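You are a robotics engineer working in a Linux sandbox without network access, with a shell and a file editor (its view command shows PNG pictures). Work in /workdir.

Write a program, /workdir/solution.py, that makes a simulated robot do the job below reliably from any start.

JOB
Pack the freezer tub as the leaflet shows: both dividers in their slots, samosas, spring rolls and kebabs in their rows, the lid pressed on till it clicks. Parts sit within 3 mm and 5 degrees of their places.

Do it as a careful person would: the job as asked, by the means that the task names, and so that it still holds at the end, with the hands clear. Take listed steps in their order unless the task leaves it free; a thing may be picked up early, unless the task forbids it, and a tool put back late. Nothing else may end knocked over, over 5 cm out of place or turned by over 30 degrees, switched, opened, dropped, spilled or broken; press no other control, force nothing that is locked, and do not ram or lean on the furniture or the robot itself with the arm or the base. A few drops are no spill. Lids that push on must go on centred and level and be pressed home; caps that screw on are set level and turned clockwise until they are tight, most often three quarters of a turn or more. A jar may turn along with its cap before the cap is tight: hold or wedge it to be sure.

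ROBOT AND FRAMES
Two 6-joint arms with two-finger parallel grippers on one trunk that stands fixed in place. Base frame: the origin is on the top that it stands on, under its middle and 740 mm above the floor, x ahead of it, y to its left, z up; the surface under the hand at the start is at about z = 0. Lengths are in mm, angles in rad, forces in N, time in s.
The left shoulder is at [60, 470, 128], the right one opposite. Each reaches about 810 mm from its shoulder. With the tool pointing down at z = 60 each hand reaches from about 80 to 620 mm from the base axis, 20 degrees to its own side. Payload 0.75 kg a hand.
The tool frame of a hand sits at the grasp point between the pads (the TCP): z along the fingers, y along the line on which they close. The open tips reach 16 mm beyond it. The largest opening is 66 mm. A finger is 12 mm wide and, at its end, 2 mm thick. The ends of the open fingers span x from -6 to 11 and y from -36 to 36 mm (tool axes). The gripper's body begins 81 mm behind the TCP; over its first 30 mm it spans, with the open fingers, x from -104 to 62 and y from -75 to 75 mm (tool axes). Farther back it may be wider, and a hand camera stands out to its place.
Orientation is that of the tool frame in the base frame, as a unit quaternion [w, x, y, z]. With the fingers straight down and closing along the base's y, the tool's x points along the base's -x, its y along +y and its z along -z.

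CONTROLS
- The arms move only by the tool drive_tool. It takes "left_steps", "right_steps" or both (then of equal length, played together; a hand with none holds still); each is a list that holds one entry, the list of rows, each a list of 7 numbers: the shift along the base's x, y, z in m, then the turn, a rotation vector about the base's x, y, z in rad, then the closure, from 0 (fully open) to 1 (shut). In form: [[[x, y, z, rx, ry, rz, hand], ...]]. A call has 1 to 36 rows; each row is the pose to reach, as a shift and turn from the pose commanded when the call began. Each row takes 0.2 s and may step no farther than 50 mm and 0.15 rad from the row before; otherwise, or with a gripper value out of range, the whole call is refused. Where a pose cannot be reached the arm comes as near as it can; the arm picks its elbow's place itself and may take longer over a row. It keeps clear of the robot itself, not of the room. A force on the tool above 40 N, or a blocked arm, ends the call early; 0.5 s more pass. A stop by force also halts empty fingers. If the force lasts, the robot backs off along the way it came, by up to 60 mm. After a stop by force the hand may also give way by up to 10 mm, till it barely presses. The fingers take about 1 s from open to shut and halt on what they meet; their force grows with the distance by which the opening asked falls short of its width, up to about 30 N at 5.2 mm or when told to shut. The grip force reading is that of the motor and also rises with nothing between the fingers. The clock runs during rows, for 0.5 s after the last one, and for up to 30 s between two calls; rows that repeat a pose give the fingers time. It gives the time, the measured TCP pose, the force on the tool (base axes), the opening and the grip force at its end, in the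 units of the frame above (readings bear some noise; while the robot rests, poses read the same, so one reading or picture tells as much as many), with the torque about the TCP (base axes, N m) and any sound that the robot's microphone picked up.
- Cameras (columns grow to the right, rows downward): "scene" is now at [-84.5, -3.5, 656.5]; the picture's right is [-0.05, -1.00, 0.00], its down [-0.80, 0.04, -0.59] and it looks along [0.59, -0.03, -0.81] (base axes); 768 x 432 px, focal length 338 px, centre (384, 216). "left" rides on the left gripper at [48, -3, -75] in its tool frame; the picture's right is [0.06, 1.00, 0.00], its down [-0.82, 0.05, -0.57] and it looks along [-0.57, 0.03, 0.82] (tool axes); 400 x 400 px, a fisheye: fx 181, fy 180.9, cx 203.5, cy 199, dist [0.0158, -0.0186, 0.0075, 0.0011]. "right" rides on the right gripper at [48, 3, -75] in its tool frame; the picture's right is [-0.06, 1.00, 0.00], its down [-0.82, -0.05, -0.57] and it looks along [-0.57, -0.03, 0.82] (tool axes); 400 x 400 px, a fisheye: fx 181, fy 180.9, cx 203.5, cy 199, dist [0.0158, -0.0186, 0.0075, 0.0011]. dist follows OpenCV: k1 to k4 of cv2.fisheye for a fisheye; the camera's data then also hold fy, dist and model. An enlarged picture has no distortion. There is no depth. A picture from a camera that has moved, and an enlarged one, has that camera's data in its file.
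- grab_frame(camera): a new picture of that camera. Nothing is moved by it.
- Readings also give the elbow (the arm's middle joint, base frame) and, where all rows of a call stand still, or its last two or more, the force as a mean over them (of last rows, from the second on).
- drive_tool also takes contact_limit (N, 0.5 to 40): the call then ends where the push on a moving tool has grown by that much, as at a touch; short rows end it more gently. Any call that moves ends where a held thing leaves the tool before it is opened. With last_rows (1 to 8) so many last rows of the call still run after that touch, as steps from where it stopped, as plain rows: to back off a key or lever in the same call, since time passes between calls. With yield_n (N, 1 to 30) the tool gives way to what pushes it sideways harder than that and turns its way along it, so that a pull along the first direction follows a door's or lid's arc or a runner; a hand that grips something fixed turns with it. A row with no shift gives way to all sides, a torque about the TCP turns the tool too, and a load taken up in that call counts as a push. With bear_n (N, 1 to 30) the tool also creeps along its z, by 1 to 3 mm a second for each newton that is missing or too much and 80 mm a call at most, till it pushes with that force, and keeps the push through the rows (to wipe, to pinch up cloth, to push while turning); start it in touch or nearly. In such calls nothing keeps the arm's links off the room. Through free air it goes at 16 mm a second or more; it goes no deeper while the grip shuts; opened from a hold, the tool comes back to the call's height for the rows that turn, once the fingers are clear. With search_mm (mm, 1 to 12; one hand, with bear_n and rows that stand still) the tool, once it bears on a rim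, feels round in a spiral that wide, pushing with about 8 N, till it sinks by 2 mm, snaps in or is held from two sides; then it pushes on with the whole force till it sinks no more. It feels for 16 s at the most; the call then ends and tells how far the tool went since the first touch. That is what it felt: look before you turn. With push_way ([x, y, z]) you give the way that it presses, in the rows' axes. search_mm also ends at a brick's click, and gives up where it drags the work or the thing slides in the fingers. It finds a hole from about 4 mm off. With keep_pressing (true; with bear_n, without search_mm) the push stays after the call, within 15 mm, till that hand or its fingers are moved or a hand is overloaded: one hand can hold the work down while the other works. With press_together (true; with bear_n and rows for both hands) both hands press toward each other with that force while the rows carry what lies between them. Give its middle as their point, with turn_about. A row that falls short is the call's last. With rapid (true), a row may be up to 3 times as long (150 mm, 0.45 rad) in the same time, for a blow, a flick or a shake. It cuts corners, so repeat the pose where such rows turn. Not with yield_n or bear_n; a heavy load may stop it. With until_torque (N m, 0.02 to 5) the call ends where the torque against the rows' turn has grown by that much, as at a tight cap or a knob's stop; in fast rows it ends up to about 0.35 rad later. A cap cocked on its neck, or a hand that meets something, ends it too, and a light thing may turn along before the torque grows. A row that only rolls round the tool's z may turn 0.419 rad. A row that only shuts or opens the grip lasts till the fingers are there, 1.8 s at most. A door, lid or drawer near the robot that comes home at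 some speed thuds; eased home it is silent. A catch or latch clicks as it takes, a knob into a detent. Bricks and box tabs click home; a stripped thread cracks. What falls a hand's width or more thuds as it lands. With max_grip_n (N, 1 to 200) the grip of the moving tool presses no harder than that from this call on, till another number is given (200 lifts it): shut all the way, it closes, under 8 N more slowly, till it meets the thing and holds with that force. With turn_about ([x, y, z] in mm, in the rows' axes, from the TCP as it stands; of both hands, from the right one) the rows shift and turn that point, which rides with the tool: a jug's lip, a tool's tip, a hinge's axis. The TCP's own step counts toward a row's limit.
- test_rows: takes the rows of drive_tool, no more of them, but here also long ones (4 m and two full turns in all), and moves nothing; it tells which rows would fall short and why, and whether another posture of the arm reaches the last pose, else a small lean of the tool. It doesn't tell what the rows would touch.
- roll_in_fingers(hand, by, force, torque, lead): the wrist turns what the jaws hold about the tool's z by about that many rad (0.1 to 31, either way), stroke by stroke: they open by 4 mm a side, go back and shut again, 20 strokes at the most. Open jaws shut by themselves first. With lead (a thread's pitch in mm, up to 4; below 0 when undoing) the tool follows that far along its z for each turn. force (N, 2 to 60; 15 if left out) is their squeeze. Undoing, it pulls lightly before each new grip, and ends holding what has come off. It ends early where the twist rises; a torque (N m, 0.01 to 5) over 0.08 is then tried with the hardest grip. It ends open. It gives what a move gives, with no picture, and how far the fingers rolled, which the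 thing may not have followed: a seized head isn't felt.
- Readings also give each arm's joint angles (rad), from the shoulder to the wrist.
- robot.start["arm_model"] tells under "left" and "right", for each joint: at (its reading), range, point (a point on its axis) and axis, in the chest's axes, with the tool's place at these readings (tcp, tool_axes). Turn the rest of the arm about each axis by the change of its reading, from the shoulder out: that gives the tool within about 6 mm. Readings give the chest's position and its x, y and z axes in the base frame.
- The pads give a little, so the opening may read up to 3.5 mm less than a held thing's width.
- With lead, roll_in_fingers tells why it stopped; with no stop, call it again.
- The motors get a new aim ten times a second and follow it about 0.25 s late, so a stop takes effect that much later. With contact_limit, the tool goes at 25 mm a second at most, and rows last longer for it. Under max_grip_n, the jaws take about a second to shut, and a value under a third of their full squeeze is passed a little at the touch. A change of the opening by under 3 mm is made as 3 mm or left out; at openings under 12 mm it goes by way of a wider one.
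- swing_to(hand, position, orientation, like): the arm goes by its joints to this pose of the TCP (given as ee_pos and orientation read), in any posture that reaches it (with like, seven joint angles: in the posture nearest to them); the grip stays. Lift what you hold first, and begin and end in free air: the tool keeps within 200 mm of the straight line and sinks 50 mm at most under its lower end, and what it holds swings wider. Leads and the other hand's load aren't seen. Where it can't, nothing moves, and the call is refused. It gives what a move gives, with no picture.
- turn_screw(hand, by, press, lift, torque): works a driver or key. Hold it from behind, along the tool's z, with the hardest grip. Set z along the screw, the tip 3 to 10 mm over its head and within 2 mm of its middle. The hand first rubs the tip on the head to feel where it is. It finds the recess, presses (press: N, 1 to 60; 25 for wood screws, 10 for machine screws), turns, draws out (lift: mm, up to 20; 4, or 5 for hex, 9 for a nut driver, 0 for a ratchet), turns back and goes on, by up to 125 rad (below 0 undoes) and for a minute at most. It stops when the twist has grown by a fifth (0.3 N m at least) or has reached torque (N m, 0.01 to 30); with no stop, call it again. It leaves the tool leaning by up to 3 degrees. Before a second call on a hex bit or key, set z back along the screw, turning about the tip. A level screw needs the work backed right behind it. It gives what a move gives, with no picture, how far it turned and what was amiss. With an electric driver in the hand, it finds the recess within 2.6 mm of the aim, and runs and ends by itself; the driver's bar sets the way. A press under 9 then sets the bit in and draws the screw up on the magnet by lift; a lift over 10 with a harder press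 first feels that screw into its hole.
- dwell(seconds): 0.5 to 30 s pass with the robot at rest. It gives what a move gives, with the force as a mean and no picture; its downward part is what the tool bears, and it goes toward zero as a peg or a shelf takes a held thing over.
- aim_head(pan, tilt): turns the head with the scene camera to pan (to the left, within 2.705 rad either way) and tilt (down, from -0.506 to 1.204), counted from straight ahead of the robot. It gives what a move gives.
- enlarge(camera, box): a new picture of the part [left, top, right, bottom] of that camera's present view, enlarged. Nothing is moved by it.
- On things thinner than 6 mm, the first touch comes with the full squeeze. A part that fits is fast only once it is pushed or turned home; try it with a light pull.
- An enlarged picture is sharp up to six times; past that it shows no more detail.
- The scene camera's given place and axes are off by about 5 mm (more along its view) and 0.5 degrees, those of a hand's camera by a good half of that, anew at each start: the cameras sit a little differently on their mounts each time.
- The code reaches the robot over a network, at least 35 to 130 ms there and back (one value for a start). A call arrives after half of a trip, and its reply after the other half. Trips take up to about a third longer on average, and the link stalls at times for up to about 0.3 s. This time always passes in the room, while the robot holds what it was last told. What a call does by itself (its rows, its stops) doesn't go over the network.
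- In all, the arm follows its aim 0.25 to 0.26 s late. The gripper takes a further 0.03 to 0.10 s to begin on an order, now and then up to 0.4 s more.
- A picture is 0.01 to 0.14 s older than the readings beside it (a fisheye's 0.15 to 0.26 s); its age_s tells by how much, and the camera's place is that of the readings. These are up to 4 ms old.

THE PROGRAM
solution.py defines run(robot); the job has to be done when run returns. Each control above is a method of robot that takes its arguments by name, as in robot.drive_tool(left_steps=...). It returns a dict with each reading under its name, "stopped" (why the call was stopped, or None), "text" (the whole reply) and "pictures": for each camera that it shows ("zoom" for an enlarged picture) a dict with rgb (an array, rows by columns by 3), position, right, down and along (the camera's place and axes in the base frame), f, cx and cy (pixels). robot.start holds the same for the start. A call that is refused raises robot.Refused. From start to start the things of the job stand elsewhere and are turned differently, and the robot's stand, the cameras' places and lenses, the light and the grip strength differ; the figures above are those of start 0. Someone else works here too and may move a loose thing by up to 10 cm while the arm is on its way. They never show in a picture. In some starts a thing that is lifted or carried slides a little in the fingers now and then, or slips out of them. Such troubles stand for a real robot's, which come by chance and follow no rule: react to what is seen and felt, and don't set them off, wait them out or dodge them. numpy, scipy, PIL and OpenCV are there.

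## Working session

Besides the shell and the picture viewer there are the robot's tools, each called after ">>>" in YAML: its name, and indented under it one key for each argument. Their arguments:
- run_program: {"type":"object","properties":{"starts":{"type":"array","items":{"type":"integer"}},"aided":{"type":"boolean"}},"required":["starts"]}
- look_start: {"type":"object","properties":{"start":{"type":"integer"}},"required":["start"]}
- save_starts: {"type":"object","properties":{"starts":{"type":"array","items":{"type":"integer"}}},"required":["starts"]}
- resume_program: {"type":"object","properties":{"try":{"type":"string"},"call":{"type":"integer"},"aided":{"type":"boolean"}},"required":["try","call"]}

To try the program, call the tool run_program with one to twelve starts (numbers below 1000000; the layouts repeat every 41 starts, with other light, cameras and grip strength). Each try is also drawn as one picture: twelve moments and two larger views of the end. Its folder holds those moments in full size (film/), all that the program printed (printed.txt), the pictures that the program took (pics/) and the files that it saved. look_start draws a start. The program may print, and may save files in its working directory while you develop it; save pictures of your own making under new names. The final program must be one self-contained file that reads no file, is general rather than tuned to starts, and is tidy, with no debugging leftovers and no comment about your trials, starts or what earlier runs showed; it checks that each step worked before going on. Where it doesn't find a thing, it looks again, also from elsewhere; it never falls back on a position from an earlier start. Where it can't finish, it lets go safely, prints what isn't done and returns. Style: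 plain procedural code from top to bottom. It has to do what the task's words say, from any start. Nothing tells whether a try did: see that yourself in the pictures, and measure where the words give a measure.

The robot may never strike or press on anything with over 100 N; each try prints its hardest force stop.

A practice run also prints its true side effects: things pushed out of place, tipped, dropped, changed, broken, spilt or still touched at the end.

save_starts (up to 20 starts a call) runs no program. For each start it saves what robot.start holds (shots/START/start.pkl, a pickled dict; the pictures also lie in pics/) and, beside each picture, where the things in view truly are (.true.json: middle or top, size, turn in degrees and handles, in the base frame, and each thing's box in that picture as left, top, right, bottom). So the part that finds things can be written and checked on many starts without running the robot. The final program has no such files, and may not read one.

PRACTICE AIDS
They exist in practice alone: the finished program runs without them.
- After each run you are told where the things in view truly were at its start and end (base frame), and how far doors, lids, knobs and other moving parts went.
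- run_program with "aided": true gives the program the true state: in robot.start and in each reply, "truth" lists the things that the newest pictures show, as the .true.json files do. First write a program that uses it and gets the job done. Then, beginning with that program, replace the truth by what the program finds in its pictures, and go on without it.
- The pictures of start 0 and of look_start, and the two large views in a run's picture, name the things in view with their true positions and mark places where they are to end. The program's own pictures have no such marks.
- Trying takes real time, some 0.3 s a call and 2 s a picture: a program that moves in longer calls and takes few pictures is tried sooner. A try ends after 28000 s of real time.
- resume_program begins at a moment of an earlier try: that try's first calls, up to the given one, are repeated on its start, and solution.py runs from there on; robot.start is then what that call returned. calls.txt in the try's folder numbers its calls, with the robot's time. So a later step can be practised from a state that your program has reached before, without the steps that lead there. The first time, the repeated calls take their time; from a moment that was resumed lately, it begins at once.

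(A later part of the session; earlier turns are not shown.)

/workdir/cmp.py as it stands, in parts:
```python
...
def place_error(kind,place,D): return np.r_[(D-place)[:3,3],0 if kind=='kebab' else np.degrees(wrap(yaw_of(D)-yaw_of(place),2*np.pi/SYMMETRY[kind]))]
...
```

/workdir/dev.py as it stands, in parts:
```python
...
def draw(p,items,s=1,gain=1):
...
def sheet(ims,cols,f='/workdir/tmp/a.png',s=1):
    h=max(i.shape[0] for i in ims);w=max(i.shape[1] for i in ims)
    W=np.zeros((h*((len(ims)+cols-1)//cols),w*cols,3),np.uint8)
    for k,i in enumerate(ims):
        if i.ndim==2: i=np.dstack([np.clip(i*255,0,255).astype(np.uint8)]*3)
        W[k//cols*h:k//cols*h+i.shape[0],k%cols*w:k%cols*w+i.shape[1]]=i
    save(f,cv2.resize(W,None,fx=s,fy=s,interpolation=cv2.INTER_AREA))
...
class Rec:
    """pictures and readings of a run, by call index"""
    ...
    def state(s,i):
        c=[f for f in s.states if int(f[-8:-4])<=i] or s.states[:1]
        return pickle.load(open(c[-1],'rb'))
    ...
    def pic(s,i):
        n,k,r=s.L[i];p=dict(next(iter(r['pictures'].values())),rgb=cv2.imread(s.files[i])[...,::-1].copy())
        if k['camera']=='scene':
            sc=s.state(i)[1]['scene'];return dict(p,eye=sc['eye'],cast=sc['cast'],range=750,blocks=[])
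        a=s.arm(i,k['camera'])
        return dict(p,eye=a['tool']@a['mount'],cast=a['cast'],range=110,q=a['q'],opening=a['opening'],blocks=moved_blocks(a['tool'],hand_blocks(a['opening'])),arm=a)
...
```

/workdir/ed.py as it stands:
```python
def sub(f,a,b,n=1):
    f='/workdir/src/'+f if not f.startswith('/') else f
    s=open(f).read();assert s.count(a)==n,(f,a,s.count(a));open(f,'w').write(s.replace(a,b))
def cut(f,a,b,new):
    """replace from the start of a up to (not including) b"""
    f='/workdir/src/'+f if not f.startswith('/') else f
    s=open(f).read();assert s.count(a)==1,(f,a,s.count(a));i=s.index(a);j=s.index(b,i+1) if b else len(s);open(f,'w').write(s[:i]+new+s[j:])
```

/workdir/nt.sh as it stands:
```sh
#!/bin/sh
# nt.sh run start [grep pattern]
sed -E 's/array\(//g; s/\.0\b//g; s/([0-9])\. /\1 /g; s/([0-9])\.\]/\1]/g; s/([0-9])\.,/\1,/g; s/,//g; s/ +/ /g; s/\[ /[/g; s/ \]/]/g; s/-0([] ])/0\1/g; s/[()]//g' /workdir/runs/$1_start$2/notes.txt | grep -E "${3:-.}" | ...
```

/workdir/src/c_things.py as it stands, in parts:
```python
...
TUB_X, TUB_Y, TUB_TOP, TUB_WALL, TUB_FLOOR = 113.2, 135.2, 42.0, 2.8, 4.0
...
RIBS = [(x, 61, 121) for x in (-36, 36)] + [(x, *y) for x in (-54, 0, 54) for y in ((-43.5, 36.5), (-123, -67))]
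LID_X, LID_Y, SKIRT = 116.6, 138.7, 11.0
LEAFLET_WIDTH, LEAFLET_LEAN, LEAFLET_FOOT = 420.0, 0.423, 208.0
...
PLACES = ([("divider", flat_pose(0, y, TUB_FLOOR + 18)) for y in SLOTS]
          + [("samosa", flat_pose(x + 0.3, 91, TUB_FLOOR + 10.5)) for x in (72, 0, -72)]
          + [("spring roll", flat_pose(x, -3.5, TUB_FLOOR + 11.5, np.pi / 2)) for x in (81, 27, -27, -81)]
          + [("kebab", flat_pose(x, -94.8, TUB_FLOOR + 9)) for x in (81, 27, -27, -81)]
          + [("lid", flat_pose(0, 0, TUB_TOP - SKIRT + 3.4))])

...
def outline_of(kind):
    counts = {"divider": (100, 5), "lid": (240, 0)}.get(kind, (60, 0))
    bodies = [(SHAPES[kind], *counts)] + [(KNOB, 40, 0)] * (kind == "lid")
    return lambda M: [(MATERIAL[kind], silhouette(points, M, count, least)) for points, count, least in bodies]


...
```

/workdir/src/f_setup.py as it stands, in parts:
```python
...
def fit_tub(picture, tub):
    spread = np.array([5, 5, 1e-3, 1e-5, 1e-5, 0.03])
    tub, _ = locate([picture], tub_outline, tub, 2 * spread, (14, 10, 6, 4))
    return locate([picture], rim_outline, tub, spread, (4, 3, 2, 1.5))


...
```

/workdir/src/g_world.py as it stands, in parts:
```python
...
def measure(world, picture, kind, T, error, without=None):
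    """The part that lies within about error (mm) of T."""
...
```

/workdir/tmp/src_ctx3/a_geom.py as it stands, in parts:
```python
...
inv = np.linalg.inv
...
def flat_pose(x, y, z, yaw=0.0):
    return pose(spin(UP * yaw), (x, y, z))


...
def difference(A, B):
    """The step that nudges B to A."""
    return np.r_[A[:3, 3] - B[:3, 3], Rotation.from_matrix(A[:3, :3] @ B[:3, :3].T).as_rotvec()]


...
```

```bash
cd /workdir; cat t30.py t31.py t32.py dev.py
```

```text
from dev import *
import re
def nums(s): return np.array([float(v) for v in re.findall(r'-?\d+\.?\d*',s)])
def moves(R):
    out=[];cur=None
    for i,t in R.notes:
        if t.startswith('MOVE'):
            w=t.split();cur={'n':int(w[1]),'i':i,'text':t,'arm':'left' if ' left ' in t else 'right','aside':'aside' in t,'push':'push' in t};out.append(cur)
        elif cur is not None: cur.setdefault(t.split()[0],(i,t))
    return out
def truth_at(R,i): return R.L[i][2].get('truth',[])
def true_rel(R,i,kind,near):
    tr=truth_at(R,i);tt=[true_T(o) for o in tr if o['name']=='freezer tub']
    os_=[inv(tt[0])@true_T(o) for o in tr if NAMES.get(o['name'],o['name'])==kind] if tt else []
    return min(os_,key=lambda T:norm(T[:3,3]-near)) if os_ else None
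if __name__=='__main__':
  for r in sorted(glob.glob('runs/020_*')):
    R=Rec(r);print(r)
    for m in moves(R):
        if 'release' not in m or m['aside']: continue
        kind,place=PLACES[m['n']]
        if kind=='samosa': continue
        ih,ir=m['held'][0],m['release'][0]
        A=true_rel(R,ih,kind,place[:3,3]+[0,0,48]);B=true_rel(R,ir,kind,place[:3,3]);C=true_rel(R,ir+2,kind,place[:3,3])
        if A is None or B is None or C is None: continue
        a,b=R.arm(ih,m['arm']),R.arm(ir,m['arm']);tub=R.state(ih)[1]['tub']
        held=inv(a['tool'])@tub@A;pred=inv(tub)@b['tool']@held
        print(m['n'],m['arm'][0],nums(m['text'])[-2:].round(),'look',(pred-place)[:3,3].round(1),'motion',(B-pred)[:3,3].round(1),'release',(C-B)[:3,3].round(1),'=',(C-place)[:2,3].round(1),'tub',nums(m['tub'][1])[:4],'held',nums(m['held'][1])[1:4])
# offline replay of calibration and of the look before placing a food
from dev import *
from t30 import moves,nums,true_rel
import os,multiprocessing as mp
note=show=lambda *a:None
import dev;dev.note=dev.show=note;dev.DEG=np.ones(6)
def prep(r):
    f=r+'/prep.pkl'
    if os.path.exists(f): return pickle.load(open(f,'rb'))
    R=Rec(r);out=[]
    for m in moves(R):
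        if 'release' not in m or m['aside'] or m['push']: continue
        arms,world=R.state(m['i']);kind,place=PLACES[m['n']]
        mv=choose_move(world,arms,kind,place)
        if mv is None or mv['arm']['name']!=m['arm'] or abs(mv['cost']-nums(m['text'])[4])>0.02: continue
        ih=m['held'][0];A=true_rel(R,ih,kind,place[:3,3]+[0,0,48])
        if A is None: continue
        out.append(dict(m,kind=kind,start=mv['start'],grasp=mv['grasp'],goal=mv['goal'],k=[p is mv['part'] for p in world['parts']].index(True),true=A))
    pickle.dump(out,open(f,'wb'));return out
def recal(R):
    arms,world=R.state(0);new={}
    ends={t.split()[0]:i for i,t in R.notes if 'calibrated' in t}
    for a in arms:
        idx=[i for i in R.files if i<=ends[a['name']] and R.L[i][1]['camera']==a['name'] and R.L[i][0]=='grab_frame'][-9:]
        a['errors'],share=fit_errors(a,[dict(R.pic(i),eye=forward(a['name'],R.pic(i)['q'])@a['mount'] if 0 else R.pic(i)['eye']) for i in idx],[(tub_outline,world['tub']),(mat_outline,world['mat'])])
        new[a['name']]=a['errors']
    return new
def one(r):
    R=Rec(r);rows=[]
    if RECAL:
        new=recal(R);st=R.state
        def state(i):
            arms,w=st(i)
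            for a in arms: a['errors']=new[a['name']]
            return arms,w
        R.state=state
    for m in prep(r):
        arms,world=R.state(m['i']);part=world['parts'][m['k']];kind=m['kind'];T=m['start']
        seen=measure(world,R.pic(m['seen'][0]),kind,T,9,part)['T']
        T=pose(about_z(0 if kind=='kebab' else yaw_of(seen)-yaw_of(T))@T[:3,:3],seen[:3,3])
        held=inv(R.arm(m['gripped'][0],m['arm'])['tool'])@T;held[1,3]=inv(m['grasp']['tool'])[1,3]
        ih=m['held'][0];close,pic=R.pic(ih),R.pic(ih-1);arm=close['arm'];h0=held
        held,s1=sight_held(close,arm,kind,held)
        pic['blocks']+=[block(apply(arm['tool']@held,SHAPES[kind]))]
        world['parts'].pop(m['k'])
        shift=SIGHT(pic,world)
        if shift is None: print('none',r,ih);continue
        e=(inv(shift@world['tub'])@arm['tool']@held-m['true'])[:3,3]
        ray=unit((arm['tool']@held-pic['eye'])[:3,3]*[1,1,0])
        e0=(inv(world['tub'])@arm['tool']@held-m['true'])[:3,3]
        rows.append(np.r_[FOODS.index(kind),e,e@ray,np.degrees(tilt_of(m['grasp']['tool'])),e0,(seen-m['start'])[2,3],(held-h0)[:3,3],int(r.split("start")[1]),ih,e@(inv(world["tub"])@arm["tool"])[:3,:3],m["n"],SIDE[m["arm"]],np.degrees(yaw_of(arm["tool"]@np.diag([-1,1,-1,1])))])
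    return rows
def evaluate(label,pat='runs/020_*'):
    with mp.Pool(2) as p: A=np.vstack(sum(p.map(one,sorted(glob.glob(pat))),[]))
    print(label,len(A))
    for k in range(3):
        B=A[A[:,0]==k];print('  ',FOODS[k][:6],'rms',np.sqrt((B[:,1:4]**2).mean(0)),'max',round(norm(B[:,1:3],axis=1).max(),1),'mean z,along',B[:,3:5].mean(0),'blind rms',np.sqrt((B[:,6:9]**2).mean(0)),'seen z',B[:,9].mean().round(1),'held',B[:,10:13].mean(0))
    return A
RECAL=False
SIGHT=lambda pic,world:sight_tub(pic,world['tub'])
if __name__=='__main__': exec(sys.argv[1])
# full offline replay: scene calibration, arm calibration, look before placing, checks after placing
from dev import *
from t30 import moves,nums,true_rel
from t31 import prep
import os,dev,multiprocessing as mp
dev.note=dev.show=lambda *a:None;dev.DEG=np.ones(6)
class Play:
    def __init__(s,R): s.R=R;s.idx=[i for i in sorted(R.files) if R.L[i][1]['camera']=='scene']
    def aim_head(s,**k): pass
    def nxt(s,key):
        i=s.idx.pop(0);return {'pictures':{key:dict(next(iter(s.R.L[i][2]['pictures'].values())),rgb=cv2.imread(s.R.files[i])[...,::-1].copy())}}
    def grab_frame(s,**k): return s.nxt('scene')
    def enlarge(s,**k): return s.nxt('zoom')
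def one(r):
    R=Rec(r);rows=[];ms=prep(r)
    scene,mat,tub,_=calibrate_scene(Play(R));st=R.state;arms0,w0=st(0)
    ends={t.split()[0]:i for i,t in R.notes if 'calibrated' in t};new={}
    for a in arms0:
        idx=[i for i in R.files if i<=ends[a['name']] and R.L[i][1]['camera']==a['name'] and R.L[i][0]=='grab_frame'][-9:]
        tub=dev.fit_tub(dict(R.pic(ends[a['name']]),eye=scene['eye']),w0['tub'])[0]
        new[a['name']]=fit_errors(a,[R.pic(i) for i in idx],[(dev.tub_outline,tub),(mat_outline,mat)])[0]
    cache={}
    def state(i):
        arms,w=st(i);k=max([int(f[-8:-4]) for f in R.states if int(f[-8:-4])<=i],default=int(R.states[0][-8:-4]))
        for a in arms: a['errors']=new[a['name']]
        w['scene']=scene;w['mat']=mat
        if k not in cache:
            cache[k]=w['tub'];cache[k]=dev.fit_tub(R.pic(k-2),w['tub'])[0]
        for p in w['parts']: p['T']=cache[k]@inv(w['tub'])@p['T']
        w['tub']=cache[k];return arms,w
    R.state=state
    for m in ms:
        arms,world=R.state(m['i']);part=world['parts'][m['k']];kind=m['kind'];T=m['start']
        seen=dev.measure(world,R.pic(m['seen'][0]),kind,T,9,part)['T']
        T=pose(about_z(0 if kind=='kebab' else yaw_of(seen)-yaw_of(T))@T[:3,:3],seen[:3,3])
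        held=inv(R.arm(m['gripped'][0],m['arm'])['tool'])@T;held[1,3]=inv(m['grasp']['tool'])[1,3]
        ih=m['held'][0];close,pic=R.pic(ih),R.pic(ih-1);arm=close['arm']
        held,s1=dev.sight_held(close,arm,kind,held)
        part['T']=arm['tool']@held
        shift=SIGHT(pic,world)
        if shift is None: print('none',r,ih);continue
        e=(inv(shift@world['tub'])@arm['tool']@held-m['true'])[:3,3]
        ray=unit((arm['tool']@held-pic['eye'])[:3,3]*[1,1,0])
        k=min(int(f[-8:-4]) for f in R.states if int(f[-8:-4])>ih);_,w2=R.state(k);true=true_rel(R,k-2,kind,PLACES[m['n']][1][:3,3])
        p2=min([p for p in w2['parts'] if p['kind']==kind],key=lambda p:norm((inv(w2['tub'])@p['T']-true)[:3,3]))
        es=(inv(w2['tub'])@dev.measure(w2,R.pic(k-2),kind,p2['T'],4,p2)['T']-true)[:3,3];eh=np.full(4,np.nan)
        if 'inspect' in m:
            ii=m['inspect'][0];sh=SIGHT(R.pic(ii-1),w2);p=R.pic(ii)
            if sh is not None:
                p=dict(p,eye=inv(sh)@p['eye'],blocks=moved_blocks(inv(sh),p['blocks']))
                eh=(inv(w2['tub'])@dev.measure(w2,p,kind,p2['T'],6,p2)['T']-true)[:3,3];eh=np.r_[eh,eh@ray]
        rows.append(np.r_[FOODS.index(kind),e,e@ray,es,eh,(seen-m['start'])[2,3],int(r.split('start')[1]),ih,m['n']])
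    return rows
def evaluate(label,pat='runs/020_*'):
    with mp.Pool(2) as p: A=np.vstack(sum(p.map(one,sorted(glob.glob(pat))),[]))
    print(label,len(A));f=lambda v:' '.join('%.2f'%x for x in v);rms=lambda B:f(np.sqrt(np.nanmean(B**2,0)))+' max %.1f'%np.nanmax(norm(B[:,:2],axis=1))
    for k in range(3):
        B=A[A[:,0]==k];print(' ',FOODS[k][:6],'LOOK',rms(B[:,1:4]),'z,along',f(B[:,3:5].mean(0)),'| SCENE',rms(B[:,5:7]),'mean',f(B[:,5:7].mean(0)),'| HAND',rms(B[:,8:10]),'z,along',f(np.nanmean(B[:,10:12],0)),'| seen z %.1f'%B[:,12].mean())
    return A
def SIGHT(picture,world): return dev.sight_tub(picture,world)
if __name__=='__main__': exec(sys.argv[1])
import pickle,glob,sys,time
import numpy as np
np.set_printoptions(precision=2,suppress=True,linewidth=170)
for f in sorted(glob.glob('/workdir/src/[a-z]_*.py')): exec(compile(open(f).read(),f,'exec'))
def load(run): return pickle.load(open(run+'/log.pkl','rb'))
def save(f,im): cv2.imwrite(f,np.ascontiguousarray(im[...,::-1]))
def given(c):
    u,_,v=np.linalg.svd(np.c_[c['right'],c['down'],c['along']]);return pose(u@v,c['position'])
def draw(p,items,s=1,gain=1):
    im=cv2.resize(np.clip(p['rgb']*float(gain),0,255).astype(np.uint8),None,fx=s,fy=s,interpolation=cv2.INTER_CUBIC)
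    for outline,T in items:
        M=inv(p['eye'])@T
        for name,e in outline(M):
            P=apply(T,e[:,:3]);h=hidden(p['eye'][:3,3],P,p['blocks'],1)
            for q,hh in zip(pixels_of(p,P),h):
                if abs(q).max()<3000: cv2.circle(im,tuple(int(v) for v in((q+.5)*s-.5).round()),1,(0,0,255) if hh else (255,0,0),-1)
    return im
def sheet(ims,cols,f='/workdir/tmp/a.png',s=1):
    h=max(i.shape[0] for i in ims);w=max(i.shape[1] for i in ims)
    W=np.zeros((h*((len(ims)+cols-1)//cols),w*cols,3),np.uint8)
    for k,i in enumerate(ims):
        if i.ndim==2: i=np.dstack([np.clip(i*255,0,255).astype(np.uint8)]*3)
        W[k//cols*h:k//cols*h+i.shape[0],k%cols*w:k%cols*w+i.shape[1]]=i
    save(f,cv2.resize(W,None,fx=s,fy=s,interpolation=cv2.INTER_AREA))
def last(start=None): return sorted(glob.glob('/workdir/runs/*_start%s'%('*' if start is None else start)))[-1]
exec(open('/workdir/cmp.py').read())
class Fake:
    def __init__(s,r):
        s.L=load(r);s.r=r;s.files=sorted(f for f in glob.glob(r+'/pics/*.png') if '/000_' not in f)
        s.P=[dict(next(iter(x['pictures'].values())),rgb=cv2.imread(f)[...,::-1].copy()) for (n,k,x),f in zip([l for l in s.L[1:] if l[2].get('pictures')],s.files)]
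    def aim_head(s,**k): pass
    def grab_frame(s,**k): return {'pictures':{'scene':s.P[2]}}
    def enlarge(s,camera,box):
        c=[(np.abs(np.array(k['box'])-box).sum(),i) for i,k in enumerate([l[1] for l in s.L[1:] if l[2].get('pictures')]) if k.get('camera')=='scene' and 'box' in k]
        return {'pictures':{'zoom':s.P[min(c)[1]]}}
class Rec:
    """pictures and readings of a run, by call index"""
    def __init__(s,r):
        s.r=r;s.L=load(r);fs=sorted(f for f in glob.glob(r+'/pics/*.png') if '/000_' not in f)
        fs.sort(key=lambda f:int(f.split('/')[-1].split('_')[0]))
        s.files=dict(zip([i for i,l in enumerate(s.L) if i and l[2].get('pictures')],fs))
        s.states=sorted(glob.glob(r+'/state*.pkl'))
        s.notes=[(int(l[:4]),l[4:].strip()) for l in open(r+'/notes.txt') if l[:4].strip().isdigit()]
    def state(s,i):
        c=[f for f in s.states if int(f[-8:-4])<=i] or s.states[:1]
        return pickle.load(open(c[-1],'rb'))
    def arm(s,i,name):
        a=[a for a in s.state(i)[0] if a['name']==name][0]
        take_reading(a,[l[2] for l in s.L[:i+1] if name+'_joint angles' in l[2]][-1]);return a
    def pic(s,i):
        n,k,r=s.L[i];p=dict(next(iter(r['pictures'].values())),rgb=cv2.imread(s.files[i])[...,::-1].copy())
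        if k['camera']=='scene':
            sc=s.state(i)[1]['scene'];return dict(p,eye=sc['eye'],cast=sc['cast'],range=750,blocks=[])
        a=s.arm(i,k['camera'])
        return dict(p,eye=a['tool']@a['mount'],cast=a['cast'],range=110,q=a['q'],opening=a['opening'],blocks=moved_blocks(a['tool'],hand_blocks(a['opening'])),arm=a)
    def calls(s,word): return [i for i,t in s.notes if t.startswith(word)]
```

View /workdir/start0/pics/000_scene.png

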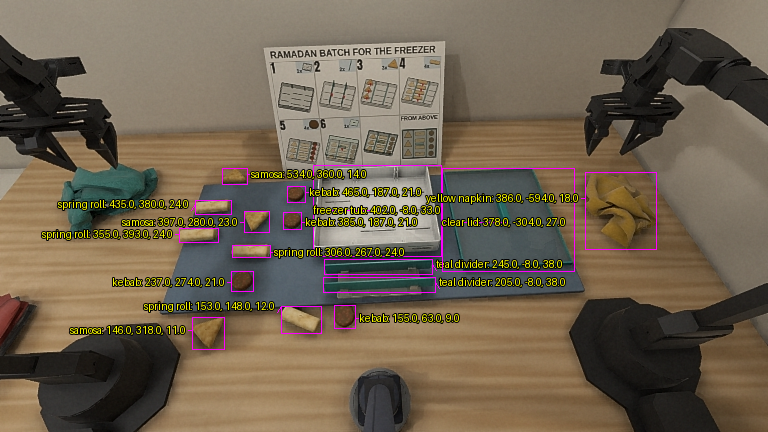

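```bash
cd /workdir && ls runs | tail -12; ls runs/020_start4 | head -20; ./nt.sh 020 4 'MOVE|STOP|SOUND|LACK|=' 150 | head -70; nproc
```

```text
018_start0
018_start10
018_start4
019_start0
019_start10
019_start4
020_start0
020_start10
020_start15
020_start2
020_start4
020_start8
calls.txt
film
film.png
log.pkl
notes.txt
pics
prep.pkl
printed.txt
solution.py
state0074.pkl
state0109.pkl
state0141.pkl
state0169.pkl
state0196.pkl
state0227.pkl
state0253.pkl
state0284.pkl
state0311.pkl
state0343.pkl
state0376.pkl
 74 MOVE 0 divider right from [248 -54.7 38] cost 2.83 drop 0 lean 8
 109 = 0 true [1 0 0 0] 0 scene [0 -0.2 0.8 0] 0.93 hand [0 -0.2 0.8 0]
 109 MOVE 1 divider right from [206.6 -54.7 38] cost 0 drop 0 lean 0
 141 = 1 true [1 1 0 0] 0 scene [0 0 1.2 -0.1] 0.92 hand [0 0 1.2 -0.1]
 141 MOVE 2 samosa left from [446 229.3 22.7] cost 2.82 drop 2.5 lean 8
 169 = 2 true [-12.4 -1.3 0.5 0] 0 scene [-13 -2 0.5 0.3] 1 hand [-13.4 -1.4 -3 0.2]
 169 MOVE 2 samosa left from [462.8 36.2 27] cost 0.97 drop None lean 16 push
 196 = 2 true [1.4 -1.5 0.5 -2] 0 scene [1 -2 0.4 -1.7] 0.98 hand [1.8 -1.3 -0.2 -1.7]
 196 MOVE 3 samosa left from [345.8 229 22.7] cost 0.39 drop 1 lean 0
 227 = 3 true [0.6 1.1 0.5 0] 0 scene [0.1 1.1 0.4 0.9] 0.95 hand [0.8 0.1 -1.6 0.3]
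 227 MOVE 4 samosa left from [121.9 311.3 10.3] cost 2.16 drop 2.5 lean 8
 253 = 4 true [2.8 0.9 0.5 0] 0 scene [1.5 0.6 -0.1 0.4] 0.95 hand [1.2 -0.3 -2.9 0.5]
 253 MOVE 5 spring roll left from [272.6 363.1 23.2] cost 10.59 drop 4 lean 32.98
 284 = 5 true [0 3.5 0.5 1] 0 scene [0.2 3 -0.2 0.3] 0.98 hand [-0.5 1 -0.7 1.3]
 284 MOVE 6 spring roll left from [289.7 157.7 22.9] cost 2.72 drop 1 lean 32
 311 = 6 true [0 3.5 0.5 0] 0 scene [0.1 3.4 -0.1 0.3] 0.98 hand [-0.8 3 0 0.6]
 311 MOVE 6 spring roll right from [432.2 -53.2 27.4] cost 0.16 drop 1 lean 0
 343 = 6 true [1 -0.5 0.5 -1] 0 scene [1.5 -0.9 -0.3 -0.2] 0.97 hand [0.7 0.2 -1.1 0.1]
 343 MOVE 7 spring roll left from [396.8 339.6 23] cost 1.94 drop 1 lean 24
 376 = 7 true [55 -0.5 0.5 -1] 0 scene [55.4 -0.9 -0.3 0] 0.95 hand [54.7 0.2 -1.1 0.1]
 376 MOVE 7 spring roll left from [398.3 339.8 23] cost 1.99 drop 1 lean 16
 399 STOPPED stopped in row 9 left hand: the held thing left the tool; the commanded pose is now the measured one
 399 SOUND thud
 409 = 7 true [55 -0.5 0.5 -1] 0 scene [56.1 -0.5 -0.3 0.4] 1 hand None
 409 MOVE 5 spring roll right from [487 -53.3 27.3] cost 3.27 drop 1 lean 14
 442 = 5 true [0 -2.5 0.5 0] 0 scene [0.3 -2.6 -0.2 -0.1] 1 hand [-0.2 -1 -2.3 0.1]
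 442 MOVE 7 spring roll left from [537.7 264 17.7] cost 0.32 drop 2 lean 0 aside
 473 = 7 true [55 -0.5 0.5 -1] 0 scene [55.4 -0.9 -0.3 -0.1] 0.95 hand None
 473 MOVE 7 spring roll right from [137.9 -1 11] cost 0 drop 1 lean 0
 500 = 7 true [1 -0.5 0.5 0] 0 scene [1.2 -0.9 -0.1 -0.3] 1 hand [0.1 0.1 -1.3 0.1]
 500 MOVE 8 spring roll left from [360.8 397.3 17.3] cost 2.01 drop 2 lean 0 aside
 524 = 8 true [55 -0.5 0.5 0] 0 scene [55.3 -1 -0.1 -0.3] 1 hand [54.1 0.1 -1.3 0.1]
 524 MOVE 8 spring roll right from [134.7 -0.9 11.2] cost 1.77 drop 1 lean 8
 552 = 8 true [0 -0.5 0.5 0] 0 scene [1.5 -1.5 -0.6 0.3] 0.97 hand [-0.5 -0.2 -1.2 -0.1]
 552 MOVE 9 kebab right from [200.1 104.1 20.8] cost 6.15 drop 6 lean 17.89
 580 = 9 true [-2 -0.2 0 0] 0 scene [-1.1 -0.5 -0.5 0] 0.95 hand [-0.8 1.2 -1.6 0]
 580 MOVE 10 kebab right from [386.6 141.1 20.7] cost 5.11 drop 2.5 lean 32
 609 = 10 true [0 -1.2 0 0] 0 scene [0.7 -1.3 -0.4 0] 0.8 hand [-0.2 -0.6 0.3 0]
 609 MOVE 11 kebab right from [155.5 211.7 9.4] cost 7.81 drop 1 lean 32
 621 STOPPED stopped in row 7 right hand: the held thing left the tool; the commanded pose is now the measured one
 628 = 11 true [54 -1.2 0 0] 0 scene [55.2 -0.8 -0.3 0] 0.93 hand None
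 628 MOVE 11 kebab right from [108.4 174.3 9.4] cost 3.41 drop 1 lean 24
 655 = 11 true [0 -0.2 0 0] 180 scene [1.6 -0.8 -0.6 0] 0.92 hand [-0.1 2.3 -1.7 0]
 655 MOVE 12 kebab left from [455.7 140.3 20.5] cost 4.21 drop 2 lean 0 aside
 681 = 12 true [54 -0.2 0 0] 180 scene [55.6 -0.8 -0.6 0] 0.92 hand [53.9 2.3 -1.7 0]
 681 MOVE 12 kebab right from [134.5 -2.1 9.3] cost 4.2 drop 8 lean 0
 710 = 12 true [-3 -0.2 0 0] 0 scene [-1.6 -0.7 -0.2 0] 0.97 hand [0.1 -0.5 -1.6 0]
 710 MOVE 13 lid right from [353.3 -346.7 12] cost 0.02 drop 0 lean 0
 729 SOUND snap
 742 = 2 true [1.4 -1.5 0.5 -2] 0 scene [-142 -684.8 -15.9 37.7] 0.55 hand None
 742 = 3 true [0.6 1.1 0.5 0] 0 scene [-70 -684.8 -15.9 37.7] 0.55 hand None
 742 = 4 true [2.8 0.9 0.5 0] 0 scene [2 -684.8 -15.9 37.7] 0.55 hand None
 742 = 13 true [0 0 0.1 0] 0 scene [0 0 0 0] 1 hand None
 742 LACKING samosa
 742 LACKING spring roll
 742 LACKING kebab
 742 MOVE 2 samosa none
 745 = 2 true [1.4 -1.5 0.5 -2] 0 scene [-141.7 -684.7 -15.9 36] 0.57 hand None
 745 = 3 true [0.6 1.1 0.5 0] 0 scene [-69.7 -684.7 -15.9 36] 0.57 hand None
 745 = 4 true [2.8 0.9 0.5 0] 0 scene [2.3 -684.7 -15.9 36] 0.57 hand None
 745 LACKING samosa
 745 LACKING spring roll
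 745 LACKING kebab
 745 MOVE 2 samosa none
 748 = 2 true [1.4 -1.5 0.5 -2] 0 scene [-141.6 -685.1 -16 37.4] 0.58 hand None
 748 LACKING samosa
 748 LACKING spring roll
 748 LACKING kebab
 748 MOVE 2 samosa none
 751 = 2 true [1.4 -1.5 0.5 -2] 0 scene [-141.3 -684.9 -16 35.8] 0.57 hand None
2
```

```bash
cd /workdir && cp -r src tmp/src_ctx4 && cat > tmp/e1.py <<'EOF'
import sys;sys.path.insert(0,'/workdir')
from ed import *
sub('c_things.py','LID_X, LID_Y, SKIRT = 116.6, 138.7, 11.0','LID_X, LID_Y, SKIRT = 117.3, 139.3, 11.8')
sub('c_things.py','("lid", flat_pose(0, 0, TUB_TOP - SKIRT + 3.4))','("lid", flat_pose(0, 0, TUB_TOP - 7.6))')
EOF
python tmp/e1.py && cat > t33.py <<'EOF'
# tub fit with the lid on; lid fit by the scene camera
from dev import *
for r in sorted(glob.glob('runs/020_*')):
    R=Rec(r);i=[i for i,t in R.notes if 'SOUND snap' in t][0]
    arms,w=R.state(i)
    k=[j for j in sorted(R.files) if j>i and R.L[j][1]['camera']=='scene'][0]
    p=R.pic(k);T,s=fit_tub(p,w['tub'])
    tr=[o for o in R.L[k][2]['truth']]
    lid=measure(w,p,'lid',w['tub']@PLACES[-1][1],4)
    print(r,round(s,2),difference(T,w['tub'])[[0,1,5]],round(lid['share'],2),place_error('lid',PLACES[-1][1],inv(w['tub'])@lid['T']))
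sheet([draw(p,[(outline_of('lid'),lid['T'])])],1)
EOF
python t33.py
```

```text
runs/020_start0 0.77 [-0.63  2.11 -0.  ] 0.92 [ 0.17  0.61  0.   -0.03]
runs/020_start10 0.77 [-0.58  1.74 -0.  ] 0.97 [ 0.5   0.69  0.   -0.11]
runs/020_start15 0.77 [-0.8   1.72  0.  ] 0.94 [-0.02  0.47  0.    0.02]
runs/020_start2 0.77 [-0.01  0.23 -0.  ] 0.92 [ 0.56  1.53  0.   -0.07]
runs/020_start4 0.77 [-0.39  2.   -0.  ] 0.9 [ 0.08  0.87  0.   -0.03]
runs/020_start8 0.77 [-0.43  1.77 -0.  ] 0.96 [ 0.41  0.67  0.   -0.07]
```

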